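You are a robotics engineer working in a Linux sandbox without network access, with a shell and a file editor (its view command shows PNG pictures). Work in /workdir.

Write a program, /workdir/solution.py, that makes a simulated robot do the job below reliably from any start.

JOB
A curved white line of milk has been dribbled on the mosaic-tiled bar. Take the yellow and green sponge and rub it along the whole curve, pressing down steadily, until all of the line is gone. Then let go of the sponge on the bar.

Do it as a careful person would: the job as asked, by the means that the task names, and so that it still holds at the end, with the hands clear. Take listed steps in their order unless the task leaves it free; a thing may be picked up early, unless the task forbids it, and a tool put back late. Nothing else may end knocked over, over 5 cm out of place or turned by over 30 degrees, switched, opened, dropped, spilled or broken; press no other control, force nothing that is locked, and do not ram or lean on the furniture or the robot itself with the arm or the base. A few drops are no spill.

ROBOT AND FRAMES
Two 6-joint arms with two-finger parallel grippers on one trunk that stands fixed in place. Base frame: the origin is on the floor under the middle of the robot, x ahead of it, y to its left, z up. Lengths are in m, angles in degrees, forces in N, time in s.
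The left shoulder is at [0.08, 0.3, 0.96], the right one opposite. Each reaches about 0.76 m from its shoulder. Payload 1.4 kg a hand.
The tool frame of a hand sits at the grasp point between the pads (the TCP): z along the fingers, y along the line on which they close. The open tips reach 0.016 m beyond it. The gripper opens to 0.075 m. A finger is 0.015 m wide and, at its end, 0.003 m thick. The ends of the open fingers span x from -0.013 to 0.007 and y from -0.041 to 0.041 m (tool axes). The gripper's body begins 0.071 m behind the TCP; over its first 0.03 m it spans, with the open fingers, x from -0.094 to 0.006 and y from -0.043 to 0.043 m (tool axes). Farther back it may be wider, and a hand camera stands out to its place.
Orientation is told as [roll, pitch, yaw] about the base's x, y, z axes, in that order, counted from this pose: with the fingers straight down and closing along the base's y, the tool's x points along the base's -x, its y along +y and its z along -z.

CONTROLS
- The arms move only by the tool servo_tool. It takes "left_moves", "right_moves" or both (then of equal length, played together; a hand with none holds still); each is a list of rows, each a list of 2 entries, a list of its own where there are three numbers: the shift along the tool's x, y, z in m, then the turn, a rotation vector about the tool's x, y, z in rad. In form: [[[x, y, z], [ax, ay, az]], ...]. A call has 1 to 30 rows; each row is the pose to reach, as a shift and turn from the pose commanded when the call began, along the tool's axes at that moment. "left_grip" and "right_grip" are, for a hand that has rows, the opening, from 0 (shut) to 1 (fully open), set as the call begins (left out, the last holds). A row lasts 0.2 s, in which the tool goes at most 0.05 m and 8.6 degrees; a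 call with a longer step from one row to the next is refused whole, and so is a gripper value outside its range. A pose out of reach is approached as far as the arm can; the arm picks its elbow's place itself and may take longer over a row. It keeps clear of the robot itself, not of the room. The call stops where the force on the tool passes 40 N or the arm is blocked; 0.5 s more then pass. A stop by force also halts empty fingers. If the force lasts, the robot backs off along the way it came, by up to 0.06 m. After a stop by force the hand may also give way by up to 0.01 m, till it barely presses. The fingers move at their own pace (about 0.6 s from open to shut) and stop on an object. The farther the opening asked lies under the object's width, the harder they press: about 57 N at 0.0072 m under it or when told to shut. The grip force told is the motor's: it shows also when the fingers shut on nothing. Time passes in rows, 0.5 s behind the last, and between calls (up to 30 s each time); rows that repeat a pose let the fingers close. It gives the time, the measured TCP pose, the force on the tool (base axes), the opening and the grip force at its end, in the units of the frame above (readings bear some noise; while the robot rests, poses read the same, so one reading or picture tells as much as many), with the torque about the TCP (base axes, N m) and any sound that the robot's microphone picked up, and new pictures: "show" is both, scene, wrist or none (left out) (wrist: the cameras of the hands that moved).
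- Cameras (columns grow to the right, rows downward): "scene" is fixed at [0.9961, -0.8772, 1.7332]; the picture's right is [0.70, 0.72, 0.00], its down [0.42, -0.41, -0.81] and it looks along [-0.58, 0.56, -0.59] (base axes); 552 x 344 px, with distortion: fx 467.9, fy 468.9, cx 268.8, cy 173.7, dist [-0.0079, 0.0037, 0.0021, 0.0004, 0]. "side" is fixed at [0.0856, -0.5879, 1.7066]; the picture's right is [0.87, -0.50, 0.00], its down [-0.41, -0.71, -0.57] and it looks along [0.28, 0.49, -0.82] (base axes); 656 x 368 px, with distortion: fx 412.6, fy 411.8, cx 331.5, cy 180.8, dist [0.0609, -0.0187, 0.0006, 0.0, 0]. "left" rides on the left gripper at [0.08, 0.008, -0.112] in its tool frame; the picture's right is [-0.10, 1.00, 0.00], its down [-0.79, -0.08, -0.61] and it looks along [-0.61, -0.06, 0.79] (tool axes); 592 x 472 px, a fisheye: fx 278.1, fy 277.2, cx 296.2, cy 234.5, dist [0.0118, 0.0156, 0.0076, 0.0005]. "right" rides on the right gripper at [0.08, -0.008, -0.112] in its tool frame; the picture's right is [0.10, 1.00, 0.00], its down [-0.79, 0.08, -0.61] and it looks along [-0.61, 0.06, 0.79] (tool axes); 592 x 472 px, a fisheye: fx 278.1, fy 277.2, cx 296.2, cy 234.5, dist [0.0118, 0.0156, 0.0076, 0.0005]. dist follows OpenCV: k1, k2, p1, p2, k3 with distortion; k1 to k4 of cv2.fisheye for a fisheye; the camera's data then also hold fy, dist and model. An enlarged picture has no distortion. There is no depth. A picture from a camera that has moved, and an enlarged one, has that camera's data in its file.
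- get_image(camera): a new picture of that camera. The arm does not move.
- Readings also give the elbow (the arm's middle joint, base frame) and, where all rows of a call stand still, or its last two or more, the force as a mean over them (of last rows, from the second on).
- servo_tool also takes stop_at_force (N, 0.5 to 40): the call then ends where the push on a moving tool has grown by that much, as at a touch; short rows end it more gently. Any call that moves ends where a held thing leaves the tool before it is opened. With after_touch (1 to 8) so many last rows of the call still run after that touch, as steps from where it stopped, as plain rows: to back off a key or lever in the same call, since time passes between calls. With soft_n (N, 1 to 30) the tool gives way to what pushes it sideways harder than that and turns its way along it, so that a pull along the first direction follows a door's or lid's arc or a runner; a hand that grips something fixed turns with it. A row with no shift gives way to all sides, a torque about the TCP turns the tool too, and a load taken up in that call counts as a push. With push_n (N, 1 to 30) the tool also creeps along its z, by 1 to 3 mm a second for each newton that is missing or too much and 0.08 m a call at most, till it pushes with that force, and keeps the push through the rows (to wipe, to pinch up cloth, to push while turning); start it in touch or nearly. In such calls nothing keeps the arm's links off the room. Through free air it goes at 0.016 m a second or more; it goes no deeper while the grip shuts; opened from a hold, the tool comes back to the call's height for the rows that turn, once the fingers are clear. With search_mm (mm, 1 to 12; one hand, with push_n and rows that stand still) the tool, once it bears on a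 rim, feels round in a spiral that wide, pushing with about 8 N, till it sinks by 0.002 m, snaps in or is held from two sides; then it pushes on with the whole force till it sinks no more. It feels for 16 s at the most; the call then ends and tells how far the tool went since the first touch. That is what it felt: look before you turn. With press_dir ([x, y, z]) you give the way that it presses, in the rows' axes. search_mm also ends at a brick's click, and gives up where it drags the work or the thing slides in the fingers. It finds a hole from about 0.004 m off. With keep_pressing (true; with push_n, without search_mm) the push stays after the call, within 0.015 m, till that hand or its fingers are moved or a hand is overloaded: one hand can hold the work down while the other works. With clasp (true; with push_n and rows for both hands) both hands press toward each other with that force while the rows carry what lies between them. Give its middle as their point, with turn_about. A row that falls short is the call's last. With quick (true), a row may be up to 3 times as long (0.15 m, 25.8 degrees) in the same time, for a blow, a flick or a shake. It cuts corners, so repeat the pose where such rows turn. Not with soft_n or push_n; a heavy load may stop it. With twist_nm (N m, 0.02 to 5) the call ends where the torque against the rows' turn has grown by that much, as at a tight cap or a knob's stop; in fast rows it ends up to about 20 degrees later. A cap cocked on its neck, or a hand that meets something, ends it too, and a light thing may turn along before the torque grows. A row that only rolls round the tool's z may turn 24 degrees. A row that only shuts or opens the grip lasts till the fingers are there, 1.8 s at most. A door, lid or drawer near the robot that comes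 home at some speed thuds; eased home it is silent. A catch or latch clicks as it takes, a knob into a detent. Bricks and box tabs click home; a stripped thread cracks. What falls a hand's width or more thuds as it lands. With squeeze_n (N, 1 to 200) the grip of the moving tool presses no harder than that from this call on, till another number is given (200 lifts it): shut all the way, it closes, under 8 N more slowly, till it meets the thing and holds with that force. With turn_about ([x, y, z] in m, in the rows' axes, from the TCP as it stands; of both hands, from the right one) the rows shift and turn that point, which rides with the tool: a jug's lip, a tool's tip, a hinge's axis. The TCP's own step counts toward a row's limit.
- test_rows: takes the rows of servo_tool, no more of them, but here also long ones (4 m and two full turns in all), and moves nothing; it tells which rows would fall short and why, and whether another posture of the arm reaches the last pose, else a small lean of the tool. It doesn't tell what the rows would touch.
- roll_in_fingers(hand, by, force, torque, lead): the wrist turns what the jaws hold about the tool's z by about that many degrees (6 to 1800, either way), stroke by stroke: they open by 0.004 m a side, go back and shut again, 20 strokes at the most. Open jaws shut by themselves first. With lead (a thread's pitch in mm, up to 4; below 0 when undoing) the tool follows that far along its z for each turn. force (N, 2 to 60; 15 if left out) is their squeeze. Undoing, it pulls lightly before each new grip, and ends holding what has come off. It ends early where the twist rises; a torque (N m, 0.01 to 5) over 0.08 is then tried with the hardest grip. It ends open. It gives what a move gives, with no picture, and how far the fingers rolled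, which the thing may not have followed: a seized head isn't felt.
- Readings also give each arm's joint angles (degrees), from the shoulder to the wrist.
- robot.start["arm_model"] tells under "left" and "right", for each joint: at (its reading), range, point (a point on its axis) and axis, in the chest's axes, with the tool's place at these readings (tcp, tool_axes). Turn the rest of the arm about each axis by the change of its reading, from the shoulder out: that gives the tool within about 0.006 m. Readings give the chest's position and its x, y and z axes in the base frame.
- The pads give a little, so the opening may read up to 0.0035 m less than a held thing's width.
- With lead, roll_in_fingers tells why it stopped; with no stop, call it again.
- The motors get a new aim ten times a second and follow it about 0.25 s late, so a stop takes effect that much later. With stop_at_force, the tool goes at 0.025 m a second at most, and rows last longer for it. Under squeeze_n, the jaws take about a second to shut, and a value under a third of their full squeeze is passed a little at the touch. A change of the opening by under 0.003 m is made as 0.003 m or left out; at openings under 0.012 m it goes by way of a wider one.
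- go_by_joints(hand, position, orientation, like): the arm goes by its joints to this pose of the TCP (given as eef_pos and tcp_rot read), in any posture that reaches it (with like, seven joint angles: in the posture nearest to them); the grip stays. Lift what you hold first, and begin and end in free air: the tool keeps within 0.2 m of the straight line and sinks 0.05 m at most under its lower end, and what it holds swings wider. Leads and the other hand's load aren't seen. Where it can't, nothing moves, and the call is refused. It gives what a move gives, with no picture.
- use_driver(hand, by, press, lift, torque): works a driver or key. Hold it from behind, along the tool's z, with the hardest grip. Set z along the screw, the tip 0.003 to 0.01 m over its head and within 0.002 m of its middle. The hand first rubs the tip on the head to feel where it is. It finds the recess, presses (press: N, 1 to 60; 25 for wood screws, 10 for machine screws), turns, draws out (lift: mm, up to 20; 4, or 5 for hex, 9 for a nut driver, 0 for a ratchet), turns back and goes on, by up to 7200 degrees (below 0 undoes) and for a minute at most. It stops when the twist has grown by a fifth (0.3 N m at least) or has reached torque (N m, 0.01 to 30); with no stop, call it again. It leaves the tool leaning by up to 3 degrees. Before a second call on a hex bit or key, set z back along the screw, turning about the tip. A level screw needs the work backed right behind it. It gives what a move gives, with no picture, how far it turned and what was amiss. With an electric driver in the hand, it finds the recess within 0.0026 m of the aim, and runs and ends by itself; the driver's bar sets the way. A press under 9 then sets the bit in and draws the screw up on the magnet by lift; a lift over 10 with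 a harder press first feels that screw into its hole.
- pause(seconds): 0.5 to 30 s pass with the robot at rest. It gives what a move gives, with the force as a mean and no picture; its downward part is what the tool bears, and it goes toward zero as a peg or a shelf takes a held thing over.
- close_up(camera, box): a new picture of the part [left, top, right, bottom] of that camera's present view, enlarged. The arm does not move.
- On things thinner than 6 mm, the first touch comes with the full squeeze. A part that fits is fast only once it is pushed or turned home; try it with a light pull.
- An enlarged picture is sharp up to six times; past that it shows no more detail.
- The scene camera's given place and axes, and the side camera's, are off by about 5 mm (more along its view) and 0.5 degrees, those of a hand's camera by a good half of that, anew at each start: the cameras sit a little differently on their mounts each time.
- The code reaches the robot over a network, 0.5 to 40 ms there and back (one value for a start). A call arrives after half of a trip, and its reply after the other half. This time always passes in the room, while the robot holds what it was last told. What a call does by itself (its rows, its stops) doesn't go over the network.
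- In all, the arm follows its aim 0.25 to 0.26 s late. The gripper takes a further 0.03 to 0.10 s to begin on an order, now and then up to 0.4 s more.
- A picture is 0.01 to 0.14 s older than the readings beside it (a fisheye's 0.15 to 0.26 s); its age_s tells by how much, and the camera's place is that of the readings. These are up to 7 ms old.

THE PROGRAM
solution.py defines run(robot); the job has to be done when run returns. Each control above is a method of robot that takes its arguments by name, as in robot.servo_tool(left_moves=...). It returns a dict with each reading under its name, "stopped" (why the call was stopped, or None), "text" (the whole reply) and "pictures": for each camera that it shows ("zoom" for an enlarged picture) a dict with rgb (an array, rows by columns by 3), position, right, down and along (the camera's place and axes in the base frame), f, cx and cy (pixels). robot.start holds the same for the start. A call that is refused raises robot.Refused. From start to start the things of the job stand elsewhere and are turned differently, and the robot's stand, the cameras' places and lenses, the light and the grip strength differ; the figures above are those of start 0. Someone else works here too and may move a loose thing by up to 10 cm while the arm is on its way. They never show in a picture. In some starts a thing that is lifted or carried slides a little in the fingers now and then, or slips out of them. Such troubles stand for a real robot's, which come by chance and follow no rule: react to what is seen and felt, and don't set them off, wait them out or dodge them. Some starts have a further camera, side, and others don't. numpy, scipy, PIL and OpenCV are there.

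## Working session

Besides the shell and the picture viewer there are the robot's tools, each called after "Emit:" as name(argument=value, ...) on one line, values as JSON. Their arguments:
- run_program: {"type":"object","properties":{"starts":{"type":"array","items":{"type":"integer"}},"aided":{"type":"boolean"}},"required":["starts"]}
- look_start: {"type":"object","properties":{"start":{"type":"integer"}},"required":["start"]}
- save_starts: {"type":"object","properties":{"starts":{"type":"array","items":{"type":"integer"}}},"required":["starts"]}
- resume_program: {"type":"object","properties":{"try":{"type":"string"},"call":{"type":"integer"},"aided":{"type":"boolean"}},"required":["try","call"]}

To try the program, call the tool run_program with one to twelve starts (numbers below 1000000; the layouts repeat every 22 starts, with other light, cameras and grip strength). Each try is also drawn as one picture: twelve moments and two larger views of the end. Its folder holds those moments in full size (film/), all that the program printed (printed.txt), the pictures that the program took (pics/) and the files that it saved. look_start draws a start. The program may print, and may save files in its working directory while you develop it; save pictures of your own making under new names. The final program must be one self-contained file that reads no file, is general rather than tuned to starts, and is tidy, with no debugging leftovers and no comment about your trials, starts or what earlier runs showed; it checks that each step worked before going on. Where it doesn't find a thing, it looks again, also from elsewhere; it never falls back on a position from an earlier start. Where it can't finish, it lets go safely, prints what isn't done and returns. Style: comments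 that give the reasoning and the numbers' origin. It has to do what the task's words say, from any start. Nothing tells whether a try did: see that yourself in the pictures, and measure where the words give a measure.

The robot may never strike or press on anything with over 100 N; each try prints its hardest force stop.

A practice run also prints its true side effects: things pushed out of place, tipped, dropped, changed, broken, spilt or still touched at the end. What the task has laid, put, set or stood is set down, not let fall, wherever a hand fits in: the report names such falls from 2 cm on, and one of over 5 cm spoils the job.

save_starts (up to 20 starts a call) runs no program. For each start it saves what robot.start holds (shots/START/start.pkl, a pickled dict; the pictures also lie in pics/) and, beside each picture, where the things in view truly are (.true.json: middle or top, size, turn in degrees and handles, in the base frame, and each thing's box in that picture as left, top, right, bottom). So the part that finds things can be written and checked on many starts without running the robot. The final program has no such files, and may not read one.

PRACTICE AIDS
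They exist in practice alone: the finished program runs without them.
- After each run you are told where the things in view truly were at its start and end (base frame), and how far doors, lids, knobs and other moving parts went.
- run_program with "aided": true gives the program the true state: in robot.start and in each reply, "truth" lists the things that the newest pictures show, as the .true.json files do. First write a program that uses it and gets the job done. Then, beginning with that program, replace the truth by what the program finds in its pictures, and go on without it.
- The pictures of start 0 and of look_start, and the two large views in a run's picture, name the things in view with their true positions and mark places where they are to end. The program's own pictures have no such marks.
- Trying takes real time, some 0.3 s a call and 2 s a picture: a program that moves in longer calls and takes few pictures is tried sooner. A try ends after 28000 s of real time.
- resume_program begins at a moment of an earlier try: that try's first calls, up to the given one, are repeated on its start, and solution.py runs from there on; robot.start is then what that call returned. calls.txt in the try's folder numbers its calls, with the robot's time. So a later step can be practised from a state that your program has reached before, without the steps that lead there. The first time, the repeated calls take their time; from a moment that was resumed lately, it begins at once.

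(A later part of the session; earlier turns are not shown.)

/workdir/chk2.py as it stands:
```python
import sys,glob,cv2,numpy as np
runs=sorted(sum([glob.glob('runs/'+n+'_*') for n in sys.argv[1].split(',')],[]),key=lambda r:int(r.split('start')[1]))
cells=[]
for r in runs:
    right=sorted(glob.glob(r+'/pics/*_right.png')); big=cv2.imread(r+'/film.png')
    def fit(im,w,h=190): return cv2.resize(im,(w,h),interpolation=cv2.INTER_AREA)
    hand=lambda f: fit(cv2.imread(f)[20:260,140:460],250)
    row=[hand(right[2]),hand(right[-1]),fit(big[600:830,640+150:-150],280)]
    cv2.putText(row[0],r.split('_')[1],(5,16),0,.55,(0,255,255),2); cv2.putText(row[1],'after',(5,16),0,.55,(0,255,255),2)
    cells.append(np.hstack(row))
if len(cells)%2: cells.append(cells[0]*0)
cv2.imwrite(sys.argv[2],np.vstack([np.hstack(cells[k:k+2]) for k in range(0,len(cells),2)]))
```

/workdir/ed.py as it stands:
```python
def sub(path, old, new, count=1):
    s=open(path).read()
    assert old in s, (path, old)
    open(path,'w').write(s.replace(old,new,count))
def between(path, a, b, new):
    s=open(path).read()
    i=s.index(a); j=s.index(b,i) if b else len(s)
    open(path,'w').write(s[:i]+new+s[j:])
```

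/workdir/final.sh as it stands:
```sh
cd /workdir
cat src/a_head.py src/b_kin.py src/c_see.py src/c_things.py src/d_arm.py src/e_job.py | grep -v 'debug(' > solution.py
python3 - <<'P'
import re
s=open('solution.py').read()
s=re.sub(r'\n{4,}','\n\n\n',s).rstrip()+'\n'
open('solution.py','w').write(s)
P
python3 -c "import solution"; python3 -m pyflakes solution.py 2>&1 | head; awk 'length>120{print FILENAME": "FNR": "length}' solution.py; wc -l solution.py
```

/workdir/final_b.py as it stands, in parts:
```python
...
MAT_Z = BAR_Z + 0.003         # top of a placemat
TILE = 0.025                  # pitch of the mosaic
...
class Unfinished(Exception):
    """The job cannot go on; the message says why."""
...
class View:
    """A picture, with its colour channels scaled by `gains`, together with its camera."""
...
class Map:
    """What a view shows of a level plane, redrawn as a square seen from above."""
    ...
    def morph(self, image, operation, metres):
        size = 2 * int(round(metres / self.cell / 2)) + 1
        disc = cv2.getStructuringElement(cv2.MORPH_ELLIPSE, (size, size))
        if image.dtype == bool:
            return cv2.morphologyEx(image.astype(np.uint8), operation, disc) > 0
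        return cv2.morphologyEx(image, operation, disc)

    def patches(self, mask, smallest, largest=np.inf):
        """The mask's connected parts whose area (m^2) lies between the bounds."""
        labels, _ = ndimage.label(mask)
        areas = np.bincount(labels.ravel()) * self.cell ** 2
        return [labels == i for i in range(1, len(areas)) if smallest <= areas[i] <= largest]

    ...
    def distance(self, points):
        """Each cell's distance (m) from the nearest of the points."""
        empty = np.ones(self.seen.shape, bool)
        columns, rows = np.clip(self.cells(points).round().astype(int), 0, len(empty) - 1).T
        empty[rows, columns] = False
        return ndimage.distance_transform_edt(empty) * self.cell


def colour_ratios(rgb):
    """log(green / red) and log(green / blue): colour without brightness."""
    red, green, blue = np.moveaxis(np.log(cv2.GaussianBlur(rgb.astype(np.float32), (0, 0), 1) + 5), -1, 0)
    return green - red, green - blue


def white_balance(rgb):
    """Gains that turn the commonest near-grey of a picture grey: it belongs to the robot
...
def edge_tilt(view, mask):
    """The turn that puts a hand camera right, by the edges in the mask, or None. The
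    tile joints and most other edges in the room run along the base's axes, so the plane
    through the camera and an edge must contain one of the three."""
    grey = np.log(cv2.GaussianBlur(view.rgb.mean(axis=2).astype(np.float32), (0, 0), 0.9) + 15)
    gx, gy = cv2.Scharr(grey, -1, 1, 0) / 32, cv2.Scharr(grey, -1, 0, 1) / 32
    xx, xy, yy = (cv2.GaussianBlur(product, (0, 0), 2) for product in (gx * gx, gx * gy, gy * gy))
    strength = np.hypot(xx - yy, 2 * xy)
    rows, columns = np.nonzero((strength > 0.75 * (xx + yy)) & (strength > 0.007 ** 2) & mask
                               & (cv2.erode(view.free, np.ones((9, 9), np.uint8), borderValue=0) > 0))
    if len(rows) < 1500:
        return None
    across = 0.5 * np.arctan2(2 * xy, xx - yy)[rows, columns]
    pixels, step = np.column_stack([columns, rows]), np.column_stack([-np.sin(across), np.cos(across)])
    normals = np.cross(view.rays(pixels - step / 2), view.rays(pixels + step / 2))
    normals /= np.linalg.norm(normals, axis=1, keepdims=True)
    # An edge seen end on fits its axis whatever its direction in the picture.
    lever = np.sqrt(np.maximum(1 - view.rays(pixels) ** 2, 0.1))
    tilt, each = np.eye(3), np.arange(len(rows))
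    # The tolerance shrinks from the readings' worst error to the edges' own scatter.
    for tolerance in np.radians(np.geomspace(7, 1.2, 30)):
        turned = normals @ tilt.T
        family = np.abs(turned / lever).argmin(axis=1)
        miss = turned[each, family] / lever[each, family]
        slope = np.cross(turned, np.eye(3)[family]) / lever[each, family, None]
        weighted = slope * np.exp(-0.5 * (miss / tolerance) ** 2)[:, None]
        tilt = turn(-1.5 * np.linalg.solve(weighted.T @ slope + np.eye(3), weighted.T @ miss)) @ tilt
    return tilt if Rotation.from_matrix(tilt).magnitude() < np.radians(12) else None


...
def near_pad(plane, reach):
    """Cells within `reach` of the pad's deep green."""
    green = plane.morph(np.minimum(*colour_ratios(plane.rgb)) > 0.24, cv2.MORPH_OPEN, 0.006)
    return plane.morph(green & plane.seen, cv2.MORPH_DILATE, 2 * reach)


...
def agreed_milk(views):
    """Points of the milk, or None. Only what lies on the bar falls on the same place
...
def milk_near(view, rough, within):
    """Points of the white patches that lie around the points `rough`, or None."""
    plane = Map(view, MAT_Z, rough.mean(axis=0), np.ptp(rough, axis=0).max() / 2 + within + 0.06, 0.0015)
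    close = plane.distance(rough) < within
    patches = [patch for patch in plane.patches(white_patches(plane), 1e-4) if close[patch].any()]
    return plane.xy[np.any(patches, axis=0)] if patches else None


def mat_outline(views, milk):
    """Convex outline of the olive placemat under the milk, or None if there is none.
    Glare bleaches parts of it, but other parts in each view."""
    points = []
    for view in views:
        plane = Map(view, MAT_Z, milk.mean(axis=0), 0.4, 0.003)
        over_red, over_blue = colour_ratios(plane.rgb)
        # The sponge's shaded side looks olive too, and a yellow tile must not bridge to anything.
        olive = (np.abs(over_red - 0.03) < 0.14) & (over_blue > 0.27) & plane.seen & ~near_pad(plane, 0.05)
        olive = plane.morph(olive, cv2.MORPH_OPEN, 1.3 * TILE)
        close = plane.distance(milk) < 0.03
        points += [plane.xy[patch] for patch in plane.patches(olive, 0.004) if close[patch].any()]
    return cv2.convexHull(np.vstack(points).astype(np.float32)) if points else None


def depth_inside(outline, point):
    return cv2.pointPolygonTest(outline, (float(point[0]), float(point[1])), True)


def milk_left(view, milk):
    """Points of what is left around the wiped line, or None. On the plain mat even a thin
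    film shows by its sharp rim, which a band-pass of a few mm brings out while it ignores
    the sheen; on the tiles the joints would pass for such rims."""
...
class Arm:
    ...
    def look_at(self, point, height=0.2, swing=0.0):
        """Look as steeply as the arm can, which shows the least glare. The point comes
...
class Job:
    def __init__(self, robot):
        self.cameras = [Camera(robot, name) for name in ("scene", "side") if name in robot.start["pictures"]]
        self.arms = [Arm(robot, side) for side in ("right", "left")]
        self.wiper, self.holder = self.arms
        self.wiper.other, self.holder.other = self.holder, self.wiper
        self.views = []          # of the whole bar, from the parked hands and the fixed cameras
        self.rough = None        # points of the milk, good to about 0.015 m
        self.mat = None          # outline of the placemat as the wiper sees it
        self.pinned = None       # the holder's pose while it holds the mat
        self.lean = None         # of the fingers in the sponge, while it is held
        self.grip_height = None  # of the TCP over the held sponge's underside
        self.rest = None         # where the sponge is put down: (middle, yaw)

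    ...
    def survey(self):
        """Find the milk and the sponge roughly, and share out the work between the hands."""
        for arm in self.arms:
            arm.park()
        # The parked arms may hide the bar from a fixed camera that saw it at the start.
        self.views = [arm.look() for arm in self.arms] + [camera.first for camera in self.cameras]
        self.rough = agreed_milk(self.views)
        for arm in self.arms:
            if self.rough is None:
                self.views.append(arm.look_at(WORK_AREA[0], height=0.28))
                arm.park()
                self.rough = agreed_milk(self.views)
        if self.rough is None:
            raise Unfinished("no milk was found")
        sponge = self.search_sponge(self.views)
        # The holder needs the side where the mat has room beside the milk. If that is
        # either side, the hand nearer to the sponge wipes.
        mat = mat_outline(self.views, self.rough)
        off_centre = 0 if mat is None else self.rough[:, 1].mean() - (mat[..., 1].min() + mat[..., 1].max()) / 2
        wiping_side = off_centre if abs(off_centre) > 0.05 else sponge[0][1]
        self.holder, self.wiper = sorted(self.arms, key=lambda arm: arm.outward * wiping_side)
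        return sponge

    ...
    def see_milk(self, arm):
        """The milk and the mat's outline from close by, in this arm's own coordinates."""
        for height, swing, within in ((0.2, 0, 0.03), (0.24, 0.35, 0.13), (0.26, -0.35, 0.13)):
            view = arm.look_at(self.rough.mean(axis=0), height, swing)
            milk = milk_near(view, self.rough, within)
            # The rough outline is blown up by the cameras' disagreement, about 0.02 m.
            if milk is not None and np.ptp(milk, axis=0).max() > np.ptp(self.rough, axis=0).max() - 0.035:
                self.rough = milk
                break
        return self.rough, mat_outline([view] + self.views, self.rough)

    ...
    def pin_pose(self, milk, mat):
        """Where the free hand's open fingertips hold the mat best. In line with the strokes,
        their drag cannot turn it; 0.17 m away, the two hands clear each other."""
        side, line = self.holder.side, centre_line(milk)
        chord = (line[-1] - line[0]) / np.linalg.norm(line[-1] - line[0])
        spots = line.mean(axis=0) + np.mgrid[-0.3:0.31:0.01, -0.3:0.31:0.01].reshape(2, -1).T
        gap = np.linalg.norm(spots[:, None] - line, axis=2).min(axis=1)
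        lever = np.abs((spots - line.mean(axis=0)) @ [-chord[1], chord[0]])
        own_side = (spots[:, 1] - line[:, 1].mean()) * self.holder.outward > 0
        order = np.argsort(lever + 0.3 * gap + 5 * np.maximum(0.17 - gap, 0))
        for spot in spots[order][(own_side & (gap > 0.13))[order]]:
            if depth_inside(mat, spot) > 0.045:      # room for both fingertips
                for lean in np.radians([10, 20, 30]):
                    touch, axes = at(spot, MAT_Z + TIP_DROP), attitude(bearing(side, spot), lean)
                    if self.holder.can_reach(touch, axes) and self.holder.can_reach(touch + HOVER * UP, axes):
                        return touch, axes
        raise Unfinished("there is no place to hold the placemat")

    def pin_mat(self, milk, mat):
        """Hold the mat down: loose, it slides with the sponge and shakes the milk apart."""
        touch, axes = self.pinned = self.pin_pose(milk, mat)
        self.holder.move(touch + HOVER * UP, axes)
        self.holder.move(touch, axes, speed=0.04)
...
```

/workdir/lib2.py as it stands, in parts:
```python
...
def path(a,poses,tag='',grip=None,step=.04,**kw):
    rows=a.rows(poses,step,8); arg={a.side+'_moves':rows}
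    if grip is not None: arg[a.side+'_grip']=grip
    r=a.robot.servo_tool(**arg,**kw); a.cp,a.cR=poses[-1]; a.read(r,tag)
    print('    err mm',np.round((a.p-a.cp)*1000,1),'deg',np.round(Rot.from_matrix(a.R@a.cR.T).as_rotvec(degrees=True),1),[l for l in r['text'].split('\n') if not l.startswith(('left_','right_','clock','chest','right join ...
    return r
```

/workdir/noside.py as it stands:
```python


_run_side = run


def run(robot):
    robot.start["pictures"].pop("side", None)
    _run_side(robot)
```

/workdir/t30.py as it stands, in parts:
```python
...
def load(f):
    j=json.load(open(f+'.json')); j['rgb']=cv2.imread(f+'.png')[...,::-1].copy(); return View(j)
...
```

View /workdir/v/a.png

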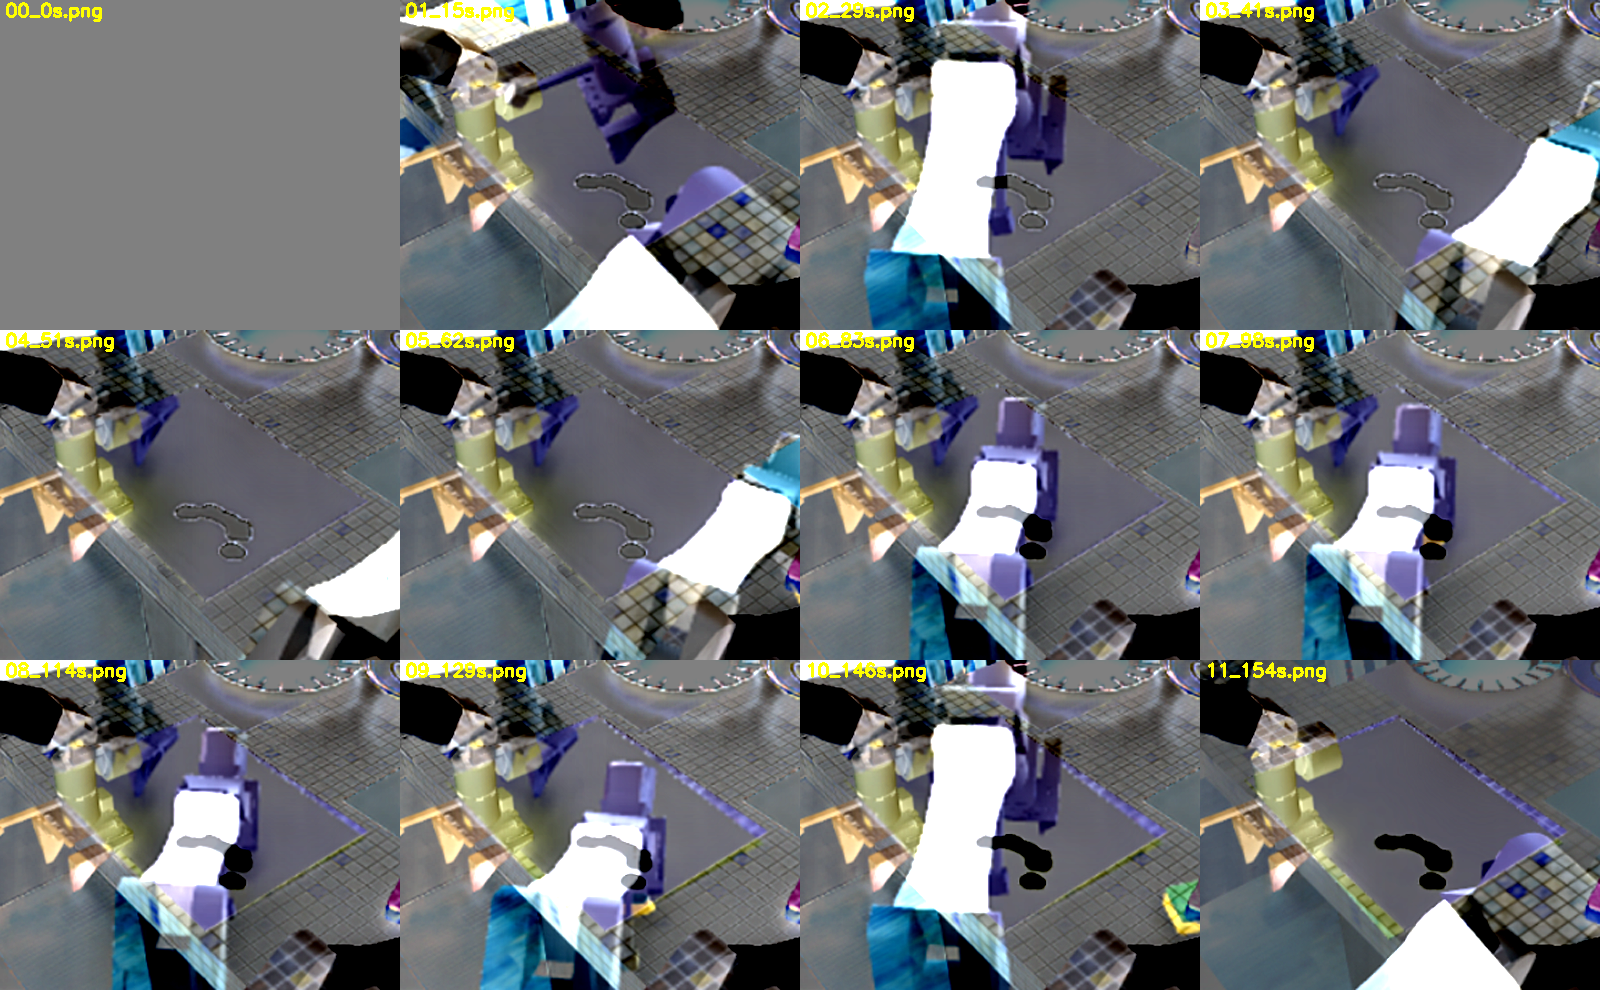

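```bash
cd /workdir && cp -r src src_b && python3 - <<'EOF'
from ed import *
between('src/c_things.py','def mat_outline','def depth_inside','''def mat_outline(views, milk):
    """Convex outline of the olive placemat under the milk, or None if there is none.
    Glare cuts it into parts, but into other parts in each view."""
    parts = []
    for view in views:
        plane = Map(view, MAT_Z, milk.mean(axis=0), 0.4, 0.003)
        over_red, over_blue = colour_ratios(plane.rgb)
        # The sponge's shaded side looks olive too, and a yellow tile must not bridge to anything.
        olive = (np.abs(over_red - 0.03) < 0.14) & (over_blue > 0.27) & plane.seen & ~near_pad(plane, 0.05)
        parts += plane.patches(plane.morph(olive, cv2.MORPH_OPEN, 1.3 * TILE), 0.004)
    close = plane.distance(milk) < 0.03
    mat = np.any([part for part in parts if close[part].any()], axis=0)
    if not mat.any():
        return None
    # A part that is cut off from the milk belongs if another view bridges the gap. The overlap
    # must be deeper than the cameras' disagreement, or a neighbouring mat could join.
    core = plane.morph(mat, cv2.MORPH_ERODE, 0.04)
    mat = np.any([mat] + [part for part in parts if core[part].any()], axis=0)
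    return cv2.convexHull(plane.xy[mat].astype(np.float32))


''')
sub('src/e_job.py','''            view = arm.look_at(self.rough.mean(axis=0), height, swing)
            milk = milk_near(view, self.rough, within)
''','''            self.views.append(arm.look_at(self.rough.mean(axis=0), height, swing))
            milk = milk_near(self.views[-1], self.rough, within)
''')
sub('src/e_job.py','mat_outline([view] + self.views, self.rough)','mat_outline(self.views, self.rough)')
sub('src/e_job.py','self.views = []          # of the whole bar, from the parked hands and the fixed cameras','self.views = []          # of the bar and the milk, from the hands and the fixed cameras')
sub('src/e_job.py','''        """Where the free hand's open fingertips hold the mat best. In line with the strokes,
        their drag cannot turn it; 0.17 m away, the two hands clear each other."""''','''        """Where the free hand's open fingertips hold the mat best, or None. In line with the
        strokes, their drag cannot turn it; 0.17 m away, the two hands clear each other."""''')
sub('src/e_job.py','''        raise Unfinished("there is no place to hold the placemat")

    def pin_mat(self, milk, mat):
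        """Hold the mat down: loose, it slides with the sponge and shakes the milk apart."""
        touch, axes = self.pinned = self.pin_pose(milk, mat)
''','''        return None

    def pin_mat(self, milk, mat):
        """Hold the mat down: loose, it slides with the sponge and shakes the milk apart."""
        pose = self.pin_pose(milk, mat)
        # Glare may have hidden the mat's free part; it moves as the camera does.
        beside = milk.mean(axis=0) + [0, 0.2 * self.holder.outward]
        for swing in (0, 0.35, -0.35):
            if pose is None:
                self.views.append(self.holder.look_at(beside, swing=swing))
                pose = self.pin_pose(milk, mat_outline(self.views, milk))
        if pose is None:
            raise Unfinished("there is no place to hold the placemat")
        touch, axes = self.pinned = pose
''')
EOF
sh final.sh; cp solution.py cand.py; cp final_b.py solution.py
cat > t36.py <<'EOF'
# offline: mat outline and pin spot, old and new, with and without the side camera
import sys,pickle,glob,json,re,os,numpy as np,cv2
from multiprocessing import Pool
import final_b as O, cand as S
def pic(r,n):
    j=json.load(open(f'{r}/pics/000_{n}.json')); j['rgb']=cv2.imread(f'{r}/pics/000_{n}.png')[...,::-1]; return j
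def mk(d):
    v=S.View.__new__(S.View); v.__dict__.update(d); return v
MAT={0:(.495,.107),1:(.645,.157),2:(.495,.157),3:(.495,.057),4:(.545,.107),5:(.545,.157),6:(.495,.057),7:(.495,.107),8:(.495,.107),9:(.545,.257),10:(.495,.107),11:(.495,.107),12:(.495,.107),13:(.495,.057),14:(.495,.207),15:(.545,.057),16:(.545,.257),17:(.495,.107),18:(.545,.057),19:(.495,.107),20:(.495,.107),21:(.545,.107)}
def one(r):
    try:
        L=pickle.load(open(r+'/log.pkl','rb'))
        looks=[(a[0],mk(v)) for t,a,v in L if t=='look']
        if [s for s,_ in looks[:3]]!=['right','left','left']: return None
    except Exception as e: return None
    n=int(r.split('start')[1]); c=np.array(MAT[n%22]); out=[]
    for s,v in looks[:3]:
        # logs from before the white balance hold the raw picture
        raw=[cv2.imread(f)[...,::-1] for f in sorted(glob.glob(f'{r}/pics/*_{s}.png'))[:4]]
        if any(np.array_equal(x,v.rgb) for x in raw): v.rgb=np.clip(v.rgb*S.white_balance(raw[0]),0,255).astype(np.uint8)
    fixed=[S.View(pic(r,k),S.white_balance(pic(r,k)['rgb'])) for k in ('scene','side')]
    for k in (1,2):
        views=[v for _,v in looks[:2]]+fixed[:k]
        rough=S.agreed_milk(views)
        if rough is None: out.append('nomilk'); continue
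        milk=S.milk_near(looks[2][1],rough,0.03)
        if milk is None: out.append('nonear'); continue
        m0=S.mat_outline(views,rough)
        off=9 if m0 is None else rough[:,1].mean()-(m0[...,1].min()+m0[...,1].max())/2
        s=f'off {off*100:.0f} dl {(np.ptp(milk,axis=0).max()-np.ptp(rough,axis=0).max())*1000:.0f}'
        for M in (O,S):
            m=M.mat_outline(views+[looks[2][1]],milk)[:,0]
            over=np.max(np.abs(m-c)-[.1575,.2255])
            s+=f' | area {cv2.contourArea(m)/(.315*.451):.2f} over {over*1000:3.0f}'
        out.append(s)
    return r,out
if __name__=='__main__':
    rs={}
    for r in sorted(glob.glob('runs/*')):
        if os.path.exists(r+'/log.pkl') and int(r[5:8])>=15: rs[r.split('start')[1]]=r
    with Pool(6) as p:
        for x in p.imap(one,sorted(rs.values())):
            if x: print(x[0][5:],' || '.join(x[1]))
EOF
nproc; OMP_NUM_THREADS=1 timeout 560 python3 t36.py
```

```text
python3.13: No module named pyflakes
1121 solution.py
2
019_start44 off -11 dl -10 | area 1.03 over  13 | area 1.03 over  13 || off -11 dl -10 | area 1.06 over  13 | area 1.06 over  13
019_start45 off -12 dl -17 | area 1.04 over  16 | area 1.05 over  16 || off -12 dl -17 | area 1.04 over  16 | area 1.05 over  16
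019_start46 off -11 dl -17 | area 1.03 over  14 | area 1.03 over  14 || off -11 dl -17 | area 1.07 over  14 | area 1.07 over  14
019_start47 off -11 dl -4 | area 1.05 over  12 | area 1.05 over  12 || off -11 dl -8 | area 1.05 over  12 | area 1.05 over  12
019_start48 off -12 dl -6 | area 1.02 over  10 | area 1.02 over  10 || off -12 dl -7 | area 1.03 over  10 | area 1.03 over  10
019_start49 off -12 dl -11 | area 1.03 over   9 | area 1.03 over   9 || off -12 dl -11 | area 1.04 over  15 | area 1.04 over  15
019_start51 off -11 dl -13 | area 1.01 over  10 | area 1.01 over  10 || off -11 dl -15 | area 1.04 over  13 | area 1.04 over  13
019_start52 off -11 dl -5 | area 1.04 over  18 | area 1.04 over  18 || off -11 dl -8 | area 1.05 over  18 | area 1.05 over  18
019_start54 off -11 dl -4 | area 1.05 over  15 | area 1.05 over  15 || off -11 dl -14 | area 1.07 over  15 | area 1.07 over  15
021_start50 off -12 dl -10 | area 1.08 over  11 | area 1.08 over  11 || off -11 dl -24 | area 1.07 over  12 | area 1.07 over  12
021_start55 off -12 dl -13 | area 1.07 over  14 | area 1.07 over  14 || off -12 dl -13 | area 1.07 over  14 | area 1.07 over  14
021_start56 off -12 dl -17 | area 1.04 over  16 | area 1.04 over  16 || off -12 dl -18 | area 1.07 over  16 | area 1.07 over  16
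021_start57 off -11 dl -10 | area 1.08 over  19 | area 1.08 over  19 || off -11 dl -11 | area 1.08 over  19 | area 1.08 over  19
021_start58 off -11 dl -13 | area 0.99 over  13 | area 0.99 over  13 || off -11 dl -13 | area 1.00 over  13 | area 1.00 over  13
021_start59 off -12 dl -25 | area 1.04 over  11 | area 1.04 over  11 || off -12 dl -27 | area 1.05 over  11 | area 1.05 over  11
021_start60 off -11 dl -9 | area 1.01 over  11 | area 1.01 over  11 || off -12 dl -11 | area 1.01 over  11 | area 1.02 over  11
021_start61 off -12 dl -6 | area 1.04 over  11 | area 1.04 over  11 || off -12 dl -13 | area 1.07 over  16 | area 1.07 over  16
021_start62 off -12 dl -6 | area 1.05 over  17 | area 1.05 over  17 || off -12 dl -6 | area 1.05 over  17 | area 1.05 over  17
021_start63 off -12 dl -11 | area 1.07 over  15 | area 1.07 over  15 || off -12 dl -21 | area 1.07 over  15 | area 1.07 over  15
021_start64 off -11 dl -7 | area 1.03 over   9 | area 1.03 over   9 || off -11 dl -9 | area 1.03 over   9 | area 1.03 over   9
021_start65 off -11 dl -4 | area 1.02 over  15 | area 1.02 over  15 || off -12 dl -6 | area 1.04 over  15 | area 1.04 over  15
022_start0 off -11 dl -8 | area 1.08 over  18 | area 1.08 over  18 || off -11 dl -9 | area 1.07 over  18 | area 1.07 over  18
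022_start1 off -12 dl -13 | area 0.98 over   4 | area 1.03 over   7 || off -12 dl -13 | area 0.99 over   4 | area 1.03 over   7
022_start13 off -11 dl -6 | area 0.98 over  15 | area 1.00 over  15 || off -11 dl -6 | area 1.03 over  15 | area 1.04 over  15
022_start2 off -11 dl -15 | area 1.04 over  14 | area 1.04 over  14 || off -11 dl -15 | area 1.04 over  14 | area 1.04 over  14
022_start3 off -12 dl -1 | area 1.11 over  23 | area 1.11 over  23 || off -12 dl -3 | area 1.11 over  23 | area 1.11 over  23
022_start4 off -11 dl -15 | area 1.06 over  16 | area 1.07 over  16 || off -11 dl -15 | area 1.07 over  16 | area 1.07 over  16
022_start9 off -12 dl -18 | area 1.03 over   8 | area 1.03 over   8 || off -12 dl -18 | area 1.04 over   8 | area 1.04 over   8
025_start10 off -11 dl -6 | area 0.99 over   4 | area 0.99 over   4 || off -11 dl -6 | area 1.00 over   4 | area 1.00 over   4
025_start16 off -12 dl -13 | area 1.01 over  11 | area 1.01 over  11 || off -12 dl -19 | area 1.02 over  11 | area 1.02 over  11
025_start18 off -12 dl -8 | area 1.06 over   8 | area 1.06 over   8 || off -12 dl -22 | area 1.07 over  13 | area 1.07 over  13
025_start6 off -11 dl -20 | area 1.08 over  16 | area 1.09 over  16 || off -11 dl -22 | area 1.08 over  15 | area 1.09 over  15
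028_start81 off -11 dl -7 | area 1.04 over  13 | area 1.04 over  13 || off -11 dl -7 | area 1.05 over  15 | area 1.05 over  15
037_start243 off 0 dl -15 | area 0.73 over   5 | area 1.02 over   8 || off -12 dl -15 | area 0.99 over  17 | area 1.03 over  17
037_start251 off -12 dl -8 | area 0.99 over   3 | area 0.99 over   3 || off -12 dl -10 | area 0.99 over   3 | area 0.99 over   3
```

```bash
cd /workdir && python3 - <<'EOF'
from ed import *
between('src/e_job.py','        # The holder needs the side where','        return sponge\n\n    def search_sponge','''        # The holder needs a side where the mat is seen to reach 0.2 m past the milk's middle
        # (see pin_pose). If that does not decide it, the hand nearer to the sponge wipes.
        mat = mat_outline(self.views, self.rough)
        beside = np.zeros(1) if mat is None else mat[..., 1] - self.rough[:, 1].mean()
        with_room = [arm for arm in self.arms if (arm.outward * beside).max() > 0.2]
        self.holder = min(with_room or self.arms, key=lambda arm: arm.outward * sponge[0][1])
        self.wiper = self.holder.other
''')
EOF
sh final.sh; cp solution.py final_c.py; diff final_b.py final_c.py; cat noside.py >> solution.py; python3 -c "import solution"
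```

```text
python3.13: No module named pyflakes
1122 solution.py
496,497c496,497
<     Glare bleaches parts of it, but other parts in each view."""
<     points = []
---
>     Glare cuts it into parts, but into other parts in each view."""
>     parts = []
503,506c503,512
<         olive = plane.morph(olive, cv2.MORPH_OPEN, 1.3 * TILE)
<         close = plane.distance(milk) < 0.03
<         points += [plane.xy[patch] for patch in plane.patches(olive, 0.004) if close[patch].any()]
<     return cv2.convexHull(np.vstack(points).astype(np.float32)) if points else None
---
>         parts += plane.patches(plane.morph(olive, cv2.MORPH_OPEN, 1.3 * TILE), 0.004)
>     close = plane.distance(milk) < 0.03
>     mat = np.any([part for part in parts if close[part].any()], axis=0)
>     if not mat.any():
>         return None
>     # A part that is cut off from the milk belongs if another view bridges the gap. The overlap
>     # must be deeper than the cameras' disagreement, or a neighbouring mat could join.
>     core = plane.morph(mat, cv2.MORPH_ERODE, 0.04)
>     mat = np.any([mat] + [part for part in parts if core[part].any()], axis=0)
>     return cv2.convexHull(plane.xy[mat].astype(np.float32))
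726c732
<         self.views = []          # of the whole bar, from the parked hands and the fixed cameras
---
>         self.views = []          # of the bar and the milk, from the hands and the fixed cameras
751,752c757,758
<         # The holder needs the side where the mat has room beside the milk. If that is
<         # either side, the hand nearer to the sponge wipes.
---
>         # The holder needs a side where the mat is seen to reach 0.2 m past the milk's middle
>         # (see pin_pose). If that does not decide it, the hand nearer to the sponge wipes.
754,756c760,763
<         off_centre = 0 if mat is None else self.rough[:, 1].mean() - (mat[..., 1].min() + mat[..., 1].max()) / 2
<         wiping_side = off_centre if abs(off_centre) > 0.05 else sponge[0][1]
<         self.holder, self.wiper = sorted(self.arms, key=lambda arm: arm.outward * wiping_side)
---
>         beside = np.zeros(1) if mat is None else mat[..., 1] - self.rough[:, 1].mean()
>         with_room = [arm for arm in self.arms if (arm.outward * beside).max() > 0.2]
>         self.holder = min(with_room or self.arms, key=lambda arm: arm.outward * sponge[0][1])
>         self.wiper = self.holder.other
780,781c787,788
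<             view = arm.look_at(self.rough.mean(axis=0), height, swing)
<             milk = milk_near(view, self.rough, within)
---
>             self.views.append(arm.look_at(self.rough.mean(axis=0), height, swing))
>             milk = milk_near(self.views[-1], self.rough, within)
786c793
<         return self.rough, mat_outline([view] + self.views, self.rough)
---
>         return self.rough, mat_outline(self.views, self.rough)
962,963c969,970
<         """Where the free hand's open fingertips hold the mat best. In line with the strokes,
<         their drag cannot turn it; 0.17 m away, the two hands clear each other."""
---
>         """Where the free hand's open fingertips hold the mat best, or None. In line with the
>         strokes, their drag cannot turn it; 0.17 m away, the two hands clear each other."""
977c984
<         raise Unfinished("there is no place to hold the placemat")
---
>         return None
981c988,997
<         touch, axes = self.pinned = self.pin_pose(milk, mat)
---
>         pose = self.pin_pose(milk, mat)
>         # Glare may have hidden the mat's free part; it moves as the camera does.
>         beside = milk.mean(axis=0) + [0, 0.2 * self.holder.outward]
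>         for swing in (0, 0.35, -0.35):
>             if pose is None:
>                 self.views.append(self.holder.look_at(beside, swing=swing))
>                 pose = self.pin_pose(milk, mat_outline(self.views, milk))
>         if pose is None:
>             raise Unfinished("there is no place to hold the placemat")
>         touch, axes = self.pinned = pose
```

Emit:
run_program(starts=[243,264,265,266,267,268,269,270,271,272,273,274])

```text
start 243: the program ran to its end; ended at 148 s after 82 calls; force stops 0; side effects: none; picture: runs/038_start243/film.png
truly, at the start (base frame, m): sponge middle [0.627, -0.196, 0.929]; placemat middle [0.645, 0.157, 0.914], turned -90.0 degrees; mug middle [0.279, 0.657, 0.961], turned -130.0 degrees
truly, at the end (base frame, m): sponge middle [0.62, -0.164, 0.929]; placemat middle [0.645, 0.158, 0.914], turned -90.0 degrees; mug middle [0.279, 0.657, 0.961], turned -130.0 degrees

start 264: the program ran to its end; ended at 140 s after 79 calls; force stops 0; side effects: none; picture: runs/038_start264/film.png
truly, at the start (base frame, m): sponge middle [0.49, -0.244, 0.929]; placemat middle [0.495, 0.107, 0.914], turned -90.0 degrees; mug middle [0.129, 0.607, 0.961], turned -130.0 degrees
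truly, at the end (base frame, m): sponge middle [0.484, -0.209, 0.929]; placemat middle [0.495, 0.108, 0.914], turned -90.0 degrees; mug middle [0.129, 0.607, 0.961], turned -130.0 degrees

start 265: the program ran to its end; ended at 146 s after 83 calls; force stops 0; side effects: none; picture: runs/038_start265/film.png
truly, at the start (base frame, m): sponge middle [0.627, -0.196, 0.929]; placemat middle [0.645, 0.157, 0.914], turned -90.0 degrees
truly, at the end (base frame, m): sponge middle [0.618, -0.166, 0.929]; placemat middle [0.645, 0.159, 0.914], turned -90.0 degrees; mug middle [0.279, 0.657, 0.961], turned -130.0 degrees

start 266: the program ran to its end; ended at 126 s after 65 calls; force stops 0; side effects: none; picture: runs/038_start266/film.png
truly, at the start (base frame, m): sponge middle [0.594, -0.261, 0.929]; mug middle [0.129, 0.657, 0.961], turned -130.0 degrees; coffee bean jar middle [0.22, 0.79, 0.973], turned -90.0 degrees; ground coffee glass middle [0.36, 0.82, 0.951], turned -90.0 degrees; placemat middle [0.495, 0.157, 0.914], turned -90.0 degrees
truly, at the end (base frame, m): sponge middle [0.573, -0.224, 0.929]; placemat middle [0.495, 0.158, 0.914], turned -90.0 degrees

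start 267: the program ran to its end; ended at 118 s after 63 calls; force stops 0; side effects: none; picture: runs/038_start267/film.png
truly, at the start (base frame, m): sponge middle [0.451, -0.287, 0.929]; placemat middle [0.495, 0.057, 0.914], turned -90.0 degrees; mug middle [0.129, 0.557, 0.961], turned -130.0 degrees; ground coffee glass middle [0.36, 0.72, 0.951], turned -90.0 degrees
truly, at the end (base frame, m): sponge middle [0.451, -0.248, 0.929]; placemat middle [0.495, 0.06, 0.914], turned -90.0 degrees; mug middle [0.129, 0.557, 0.961], turned -130.0 degrees; coffee bean jar middle [0.22, 0.69, 0.973], turned -90.0 degrees

start 268: the program ran to its end; ended at 123 s after 64 calls; force stops 0; side effects: none; picture: runs/038_start268/film.png
truly, at the start (base frame, m): sponge middle [0.553, -0.332, 0.929]; placemat middle [0.545, 0.107, 0.914], turned -90.0 degrees; mug middle [0.179, 0.607, 0.961], turned -130.0 degrees; coffee bean jar middle [0.27, 0.74, 0.973], turned -90.0 degrees
truly, at the end (base frame, m): sponge middle [0.547, -0.294, 0.929]; placemat middle [0.545, 0.109, 0.914], turned -90.0 degrees; mug middle [0.179, 0.607, 0.961], turned -130.0 degrees

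start 269: the program ran to its end; ended at 123 s after 64 calls; force stops 0; side effects: none; picture: runs/038_start269/film.png
truly, at the start (base frame, m): sponge middle [0.571, -0.225, 0.929]; placemat middle [0.545, 0.157, 0.914], turned -90.0 degrees
truly, at the end (base frame, m): sponge middle [0.564, -0.187, 0.929]; placemat middle [0.544, 0.161, 0.914], turned -90.0 degrees

start 270: the program ran to its end; ended at 120 s after 65 calls; force stops 0; side effects: none; picture: runs/038_start270/film.png
truly, at the start (base frame, m): sponge middle [0.421, -0.213, 0.929]; mug middle [0.129, 0.557, 0.961], turned -130.0 degrees; placemat middle [0.495, 0.057, 0.914], turned -90.0 degrees; coffee bean jar middle [0.22, 0.69, 0.973], turned -90.0 degrees; ground coffee glass middle [0.36, 0.72, 0.951], turned -90.0 degrees
truly, at the end (base frame, m): sponge middle [0.42, -0.211, 0.929]; placemat middle [0.495, 0.06, 0.914], turned -90.0 degrees; mug middle [0.129, 0.557, 0.961], turned -130.0 degrees; coffee bean jar middle [0.22, 0.69, 0.973], turned -90.0 degrees

start 271: the program ran to its end; ended at 113 s after 62 calls; force stops 0; side effects: none; picture: runs/038_start271/film.png
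truly, at the start (base frame, m): sponge middle [0.434, -0.176, 0.929]; placemat middle [0.495, 0.107, 0.914], turned -90.0 degrees
truly, at the end (base frame, m): sponge middle [0.434, -0.176, 0.929]; placemat middle [0.495, 0.108, 0.914], turned -90.0 degrees

start 272: the program ran to its end; ended at 118 s after 63 calls; force stops 0; side effects: none; picture: runs/038_start272/film.png
truly, at the start (base frame, m): sponge middle [0.532, -0.261, 0.929]; placemat middle [0.495, 0.107, 0.914], turned -90.0 degrees
truly, at the end (base frame, m): sponge middle [0.521, -0.219, 0.929]; placemat middle [0.495, 0.109, 0.914], turned -90.0 degrees

start 273: the program ran to its end; ended at 147 s after 79 calls; force stops 0; side effects: none; picture: runs/038_start273/film.png
truly, at the start (base frame, m): sponge middle [0.634, -0.136, 0.929]; placemat middle [0.545, 0.257, 0.914], turned -90.0 degrees
truly, at the end (base frame, m): sponge middle [0.617, -0.111, 0.929]; placemat middle [0.542, 0.26, 0.914], turned -90.0 degrees

start 274: the program ran to its end; ended at 138 s after 77 calls; force stops 0; side effects: none; picture: runs/038_start274/film.png
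truly, at the start (base frame, m): sponge middle [0.609, -0.318, 0.929]; placemat middle [0.495, 0.107, 0.914], turned -90.0 degrees; mug middle [0.129, 0.607, 0.961], turned -130.0 degrees
truly, at the end (base frame, m): sponge middle [0.595, -0.272, 0.929]; placemat middle [0.495, 0.108, 0.914], turned -90.0 degrees; mug middle [0.129, 0.607, 0.961], turned -130.0 degrees
```

Emit:
run_program(starts=[275,276,277,278,279,280,281,282,283,284,285,287])

```text
start 275: the program ran to its end; ended at 133 s after 76 calls; force stops 0; side effects: none; picture: runs/039_start275/film.png
truly, at the start (base frame, m): sponge middle [0.425, -0.203, 0.929]; placemat middle [0.495, 0.107, 0.914], turned -90.0 degrees; mug middle [0.129, 0.607, 0.961], turned -130.0 degrees
truly, at the end (base frame, m): sponge middle [0.434, -0.174, 0.929]; placemat middle [0.495, 0.109, 0.914], turned -90.0 degrees; mug middle [0.129, 0.607, 0.961], turned -130.0 degrees

start 276: the program ran to its end; ended at 120 s after 63 calls; force stops 0; side effects: none; picture: runs/039_start276/film.png
truly, at the start (base frame, m): sponge middle [0.584, -0.277, 0.929]; placemat middle [0.495, 0.107, 0.914], turned -90.0 degrees; mug middle [0.129, 0.607, 0.961], turned -130.0 degrees
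truly, at the end (base frame, m): sponge middle [0.565, -0.242, 0.929]; placemat middle [0.496, 0.107, 0.914], turned -90.0 degrees; mug middle [0.129, 0.607, 0.961], turned -130.0 degrees

start 277: the program ran to its end; ended at 140 s after 76 calls; force stops 0; side effects: none; picture: runs/039_start277/film.png
truly, at the start (base frame, m): sponge middle [0.623, -0.32, 0.929]; mug middle [0.129, 0.557, 0.961], turned -130.0 degrees; placemat middle [0.495, 0.057, 0.914], turned -90.0 degrees; coffee bean jar middle [0.22, 0.69, 0.973], turned -90.0 degrees; ground coffee glass middle [0.36, 0.72, 0.951], turned -90.0 degrees
truly, at the end (base frame, m): sponge middle [0.599, -0.268, 0.929]; placemat middle [0.495, 0.057, 0.914], turned -90.0 degrees; mug middle [0.129, 0.557, 0.961], turned -130.0 degrees; coffee bean jar middle [0.22, 0.69, 0.973], turned -90.0 degrees

start 278: the program ran to its end; ended at 141 s after 82 calls; force stops 0; side effects: none; picture: runs/039_start278/film.png
truly, at the start (base frame, m): sponge middle [0.56, -0.071, 0.929]; mug middle [0.129, 0.707, 0.961], turned -130.0 degrees; coffee bean jar middle [0.22, 0.84, 0.973], turned -90.0 degrees; placemat middle [0.495, 0.207, 0.914], turned -90.0 degrees; ground coffee glass middle [0.36, 0.87, 0.951], turned -90.0 degrees
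truly, at the end (base frame, m): sponge middle [0.57, -0.081, 0.929]; placemat middle [0.496, 0.206, 0.914], turned -90.0 degrees

start 279: the program ran to its end; ended at 138 s after 77 calls; force stops 0; side effects: none; picture: runs/039_start279/film.png
truly, at the start (base frame, m): sponge middle [0.634, -0.322, 0.929]; mug middle [0.179, 0.557, 0.961], turned -130.0 degrees; placemat middle [0.545, 0.057, 0.914], turned -90.0 degrees; coffee bean jar middle [0.27, 0.69, 0.973], turned -90.0 degrees; ground coffee glass middle [0.41, 0.72, 0.951], turned -90.0 degrees
truly, at the end (base frame, m): sponge middle [0.609, -0.276, 0.929]; mug middle [0.179, 0.557, 0.961], turned -130.0 degrees; placemat middle [0.545, 0.06, 0.914], turned -90.0 degrees; coffee bean jar middle [0.27, 0.69, 0.973], turned -90.0 degrees

start 280: the program ran to its end; ended at 140 s after 77 calls; force stops 0; side effects: none; picture: runs/039_start280/film.png
truly, at the start (base frame, m): sponge middle [0.553, -0.024, 0.929]; placemat middle [0.545, 0.257, 0.914], turned -90.0 degrees
truly, at the end (base frame, m): sponge middle [0.558, -0.041, 0.929]; placemat middle [0.544, 0.258, 0.914], turned -90.0 degrees

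start 281: the program ran to its end; ended at 138 s after 74 calls; force stops 0; side effects: none; picture: runs/039_start281/film.png
truly, at the start (base frame, m): sponge middle [0.621, -0.293, 0.929]; placemat middle [0.495, 0.107, 0.914], turned -90.0 degrees; mug middle [0.129, 0.607, 0.961], turned -130.0 degrees
truly, at the end (base frame, m): sponge middle [0.602, -0.252, 0.929]; placemat middle [0.496, 0.107, 0.914], turned -90.0 degrees; mug middle [0.129, 0.607, 0.961], turned -130.0 degrees

start 282: the program ran to its end; ended at 121 s after 65 calls; force stops 0; side effects: none; picture: runs/039_start282/film.png
truly, at the start (base frame, m): sponge middle [0.522, -0.317, 0.929]; mug middle [0.179, 0.557, 0.961], turned -130.0 degrees; placemat middle [0.545, 0.057, 0.914], turned -90.0 degrees; coffee bean jar middle [0.27, 0.69, 0.973], turned -90.0 degrees; ground coffee glass middle [0.41, 0.72, 0.951], turned -90.0 degrees
truly, at the end (base frame, m): sponge middle [0.521, -0.275, 0.929]; mug middle [0.179, 0.557, 0.961], turned -130.0 degrees; placemat middle [0.545, 0.059, 0.914], turned -90.0 degrees; coffee bean jar middle [0.27, 0.69, 0.973], turned -90.0 degrees

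start 283: the program ran to its end; ended at 119 s after 63 calls; force stops 0; side effects: none; picture: runs/039_start283/film.png
truly, at the start (base frame, m): sponge middle [0.525, -0.312, 0.929]; placemat middle [0.495, 0.107, 0.914], turned -90.0 degrees; mug middle [0.129, 0.607, 0.961], turned -130.0 degrees
truly, at the end (base frame, m): sponge middle [0.512, -0.271, 0.929]; placemat middle [0.495, 0.108, 0.914], turned -90.0 degrees; mug middle [0.129, 0.607, 0.961], turned -130.0 degrees

start 284: the program ran to its end; ended at 117 s after 63 calls; force stops 0; side effects: none; picture: runs/039_start284/film.png
truly, at the start (base frame, m): sponge middle [0.544, -0.268, 0.929]; placemat middle [0.495, 0.107, 0.914], turned -90.0 degrees; mug middle [0.129, 0.607, 0.961], turned -130.0 degrees
truly, at the end (base frame, m): sponge middle [0.53, -0.23, 0.929]; placemat middle [0.495, 0.107, 0.914], turned -90.0 degrees; mug middle [0.129, 0.607, 0.961], turned -130.0 degrees

start 285: the program ran to its end; ended at 124 s after 69 calls; force stops 0; side effects: none; picture: runs/039_start285/film.png
truly, at the start (base frame, m): sponge middle [0.523, -0.259, 0.929]; placemat middle [0.545, 0.107, 0.914], turned -90.0 degrees; mug middle [0.179, 0.607, 0.961], turned -130.0 degrees
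truly, at the end (base frame, m): sponge middle [0.516, -0.218, 0.929]; placemat middle [0.545, 0.108, 0.914], turned -90.0 degrees; mug middle [0.179, 0.607, 0.961], turned -130.0 degrees

start 287: the program ran to its end; ended at 146 s after 82 calls; force stops 0; side effects: none; picture: runs/039_start287/film.png
truly, at the start (base frame, m): sponge middle [0.627, -0.196, 0.929]; placemat middle [0.645, 0.157, 0.914], turned -90.0 degrees; mug middle [0.279, 0.657, 0.961], turned -130.0 degrees
truly, at the end (base frame, m): sponge middle [0.617, -0.167, 0.929]; placemat middle [0.646, 0.158, 0.914], turned -90.0 degrees; mug middle [0.279, 0.657, 0.961], turned -130.0 degrees
```

```bash
cd /workdir && cp final_c.py solution.py && python3 chk2.py 038 v/a.png && python3 chk2.py 039 v/b.png; cat runs/03[89]_*/printed.txt | wc -c
```

```text
0
```

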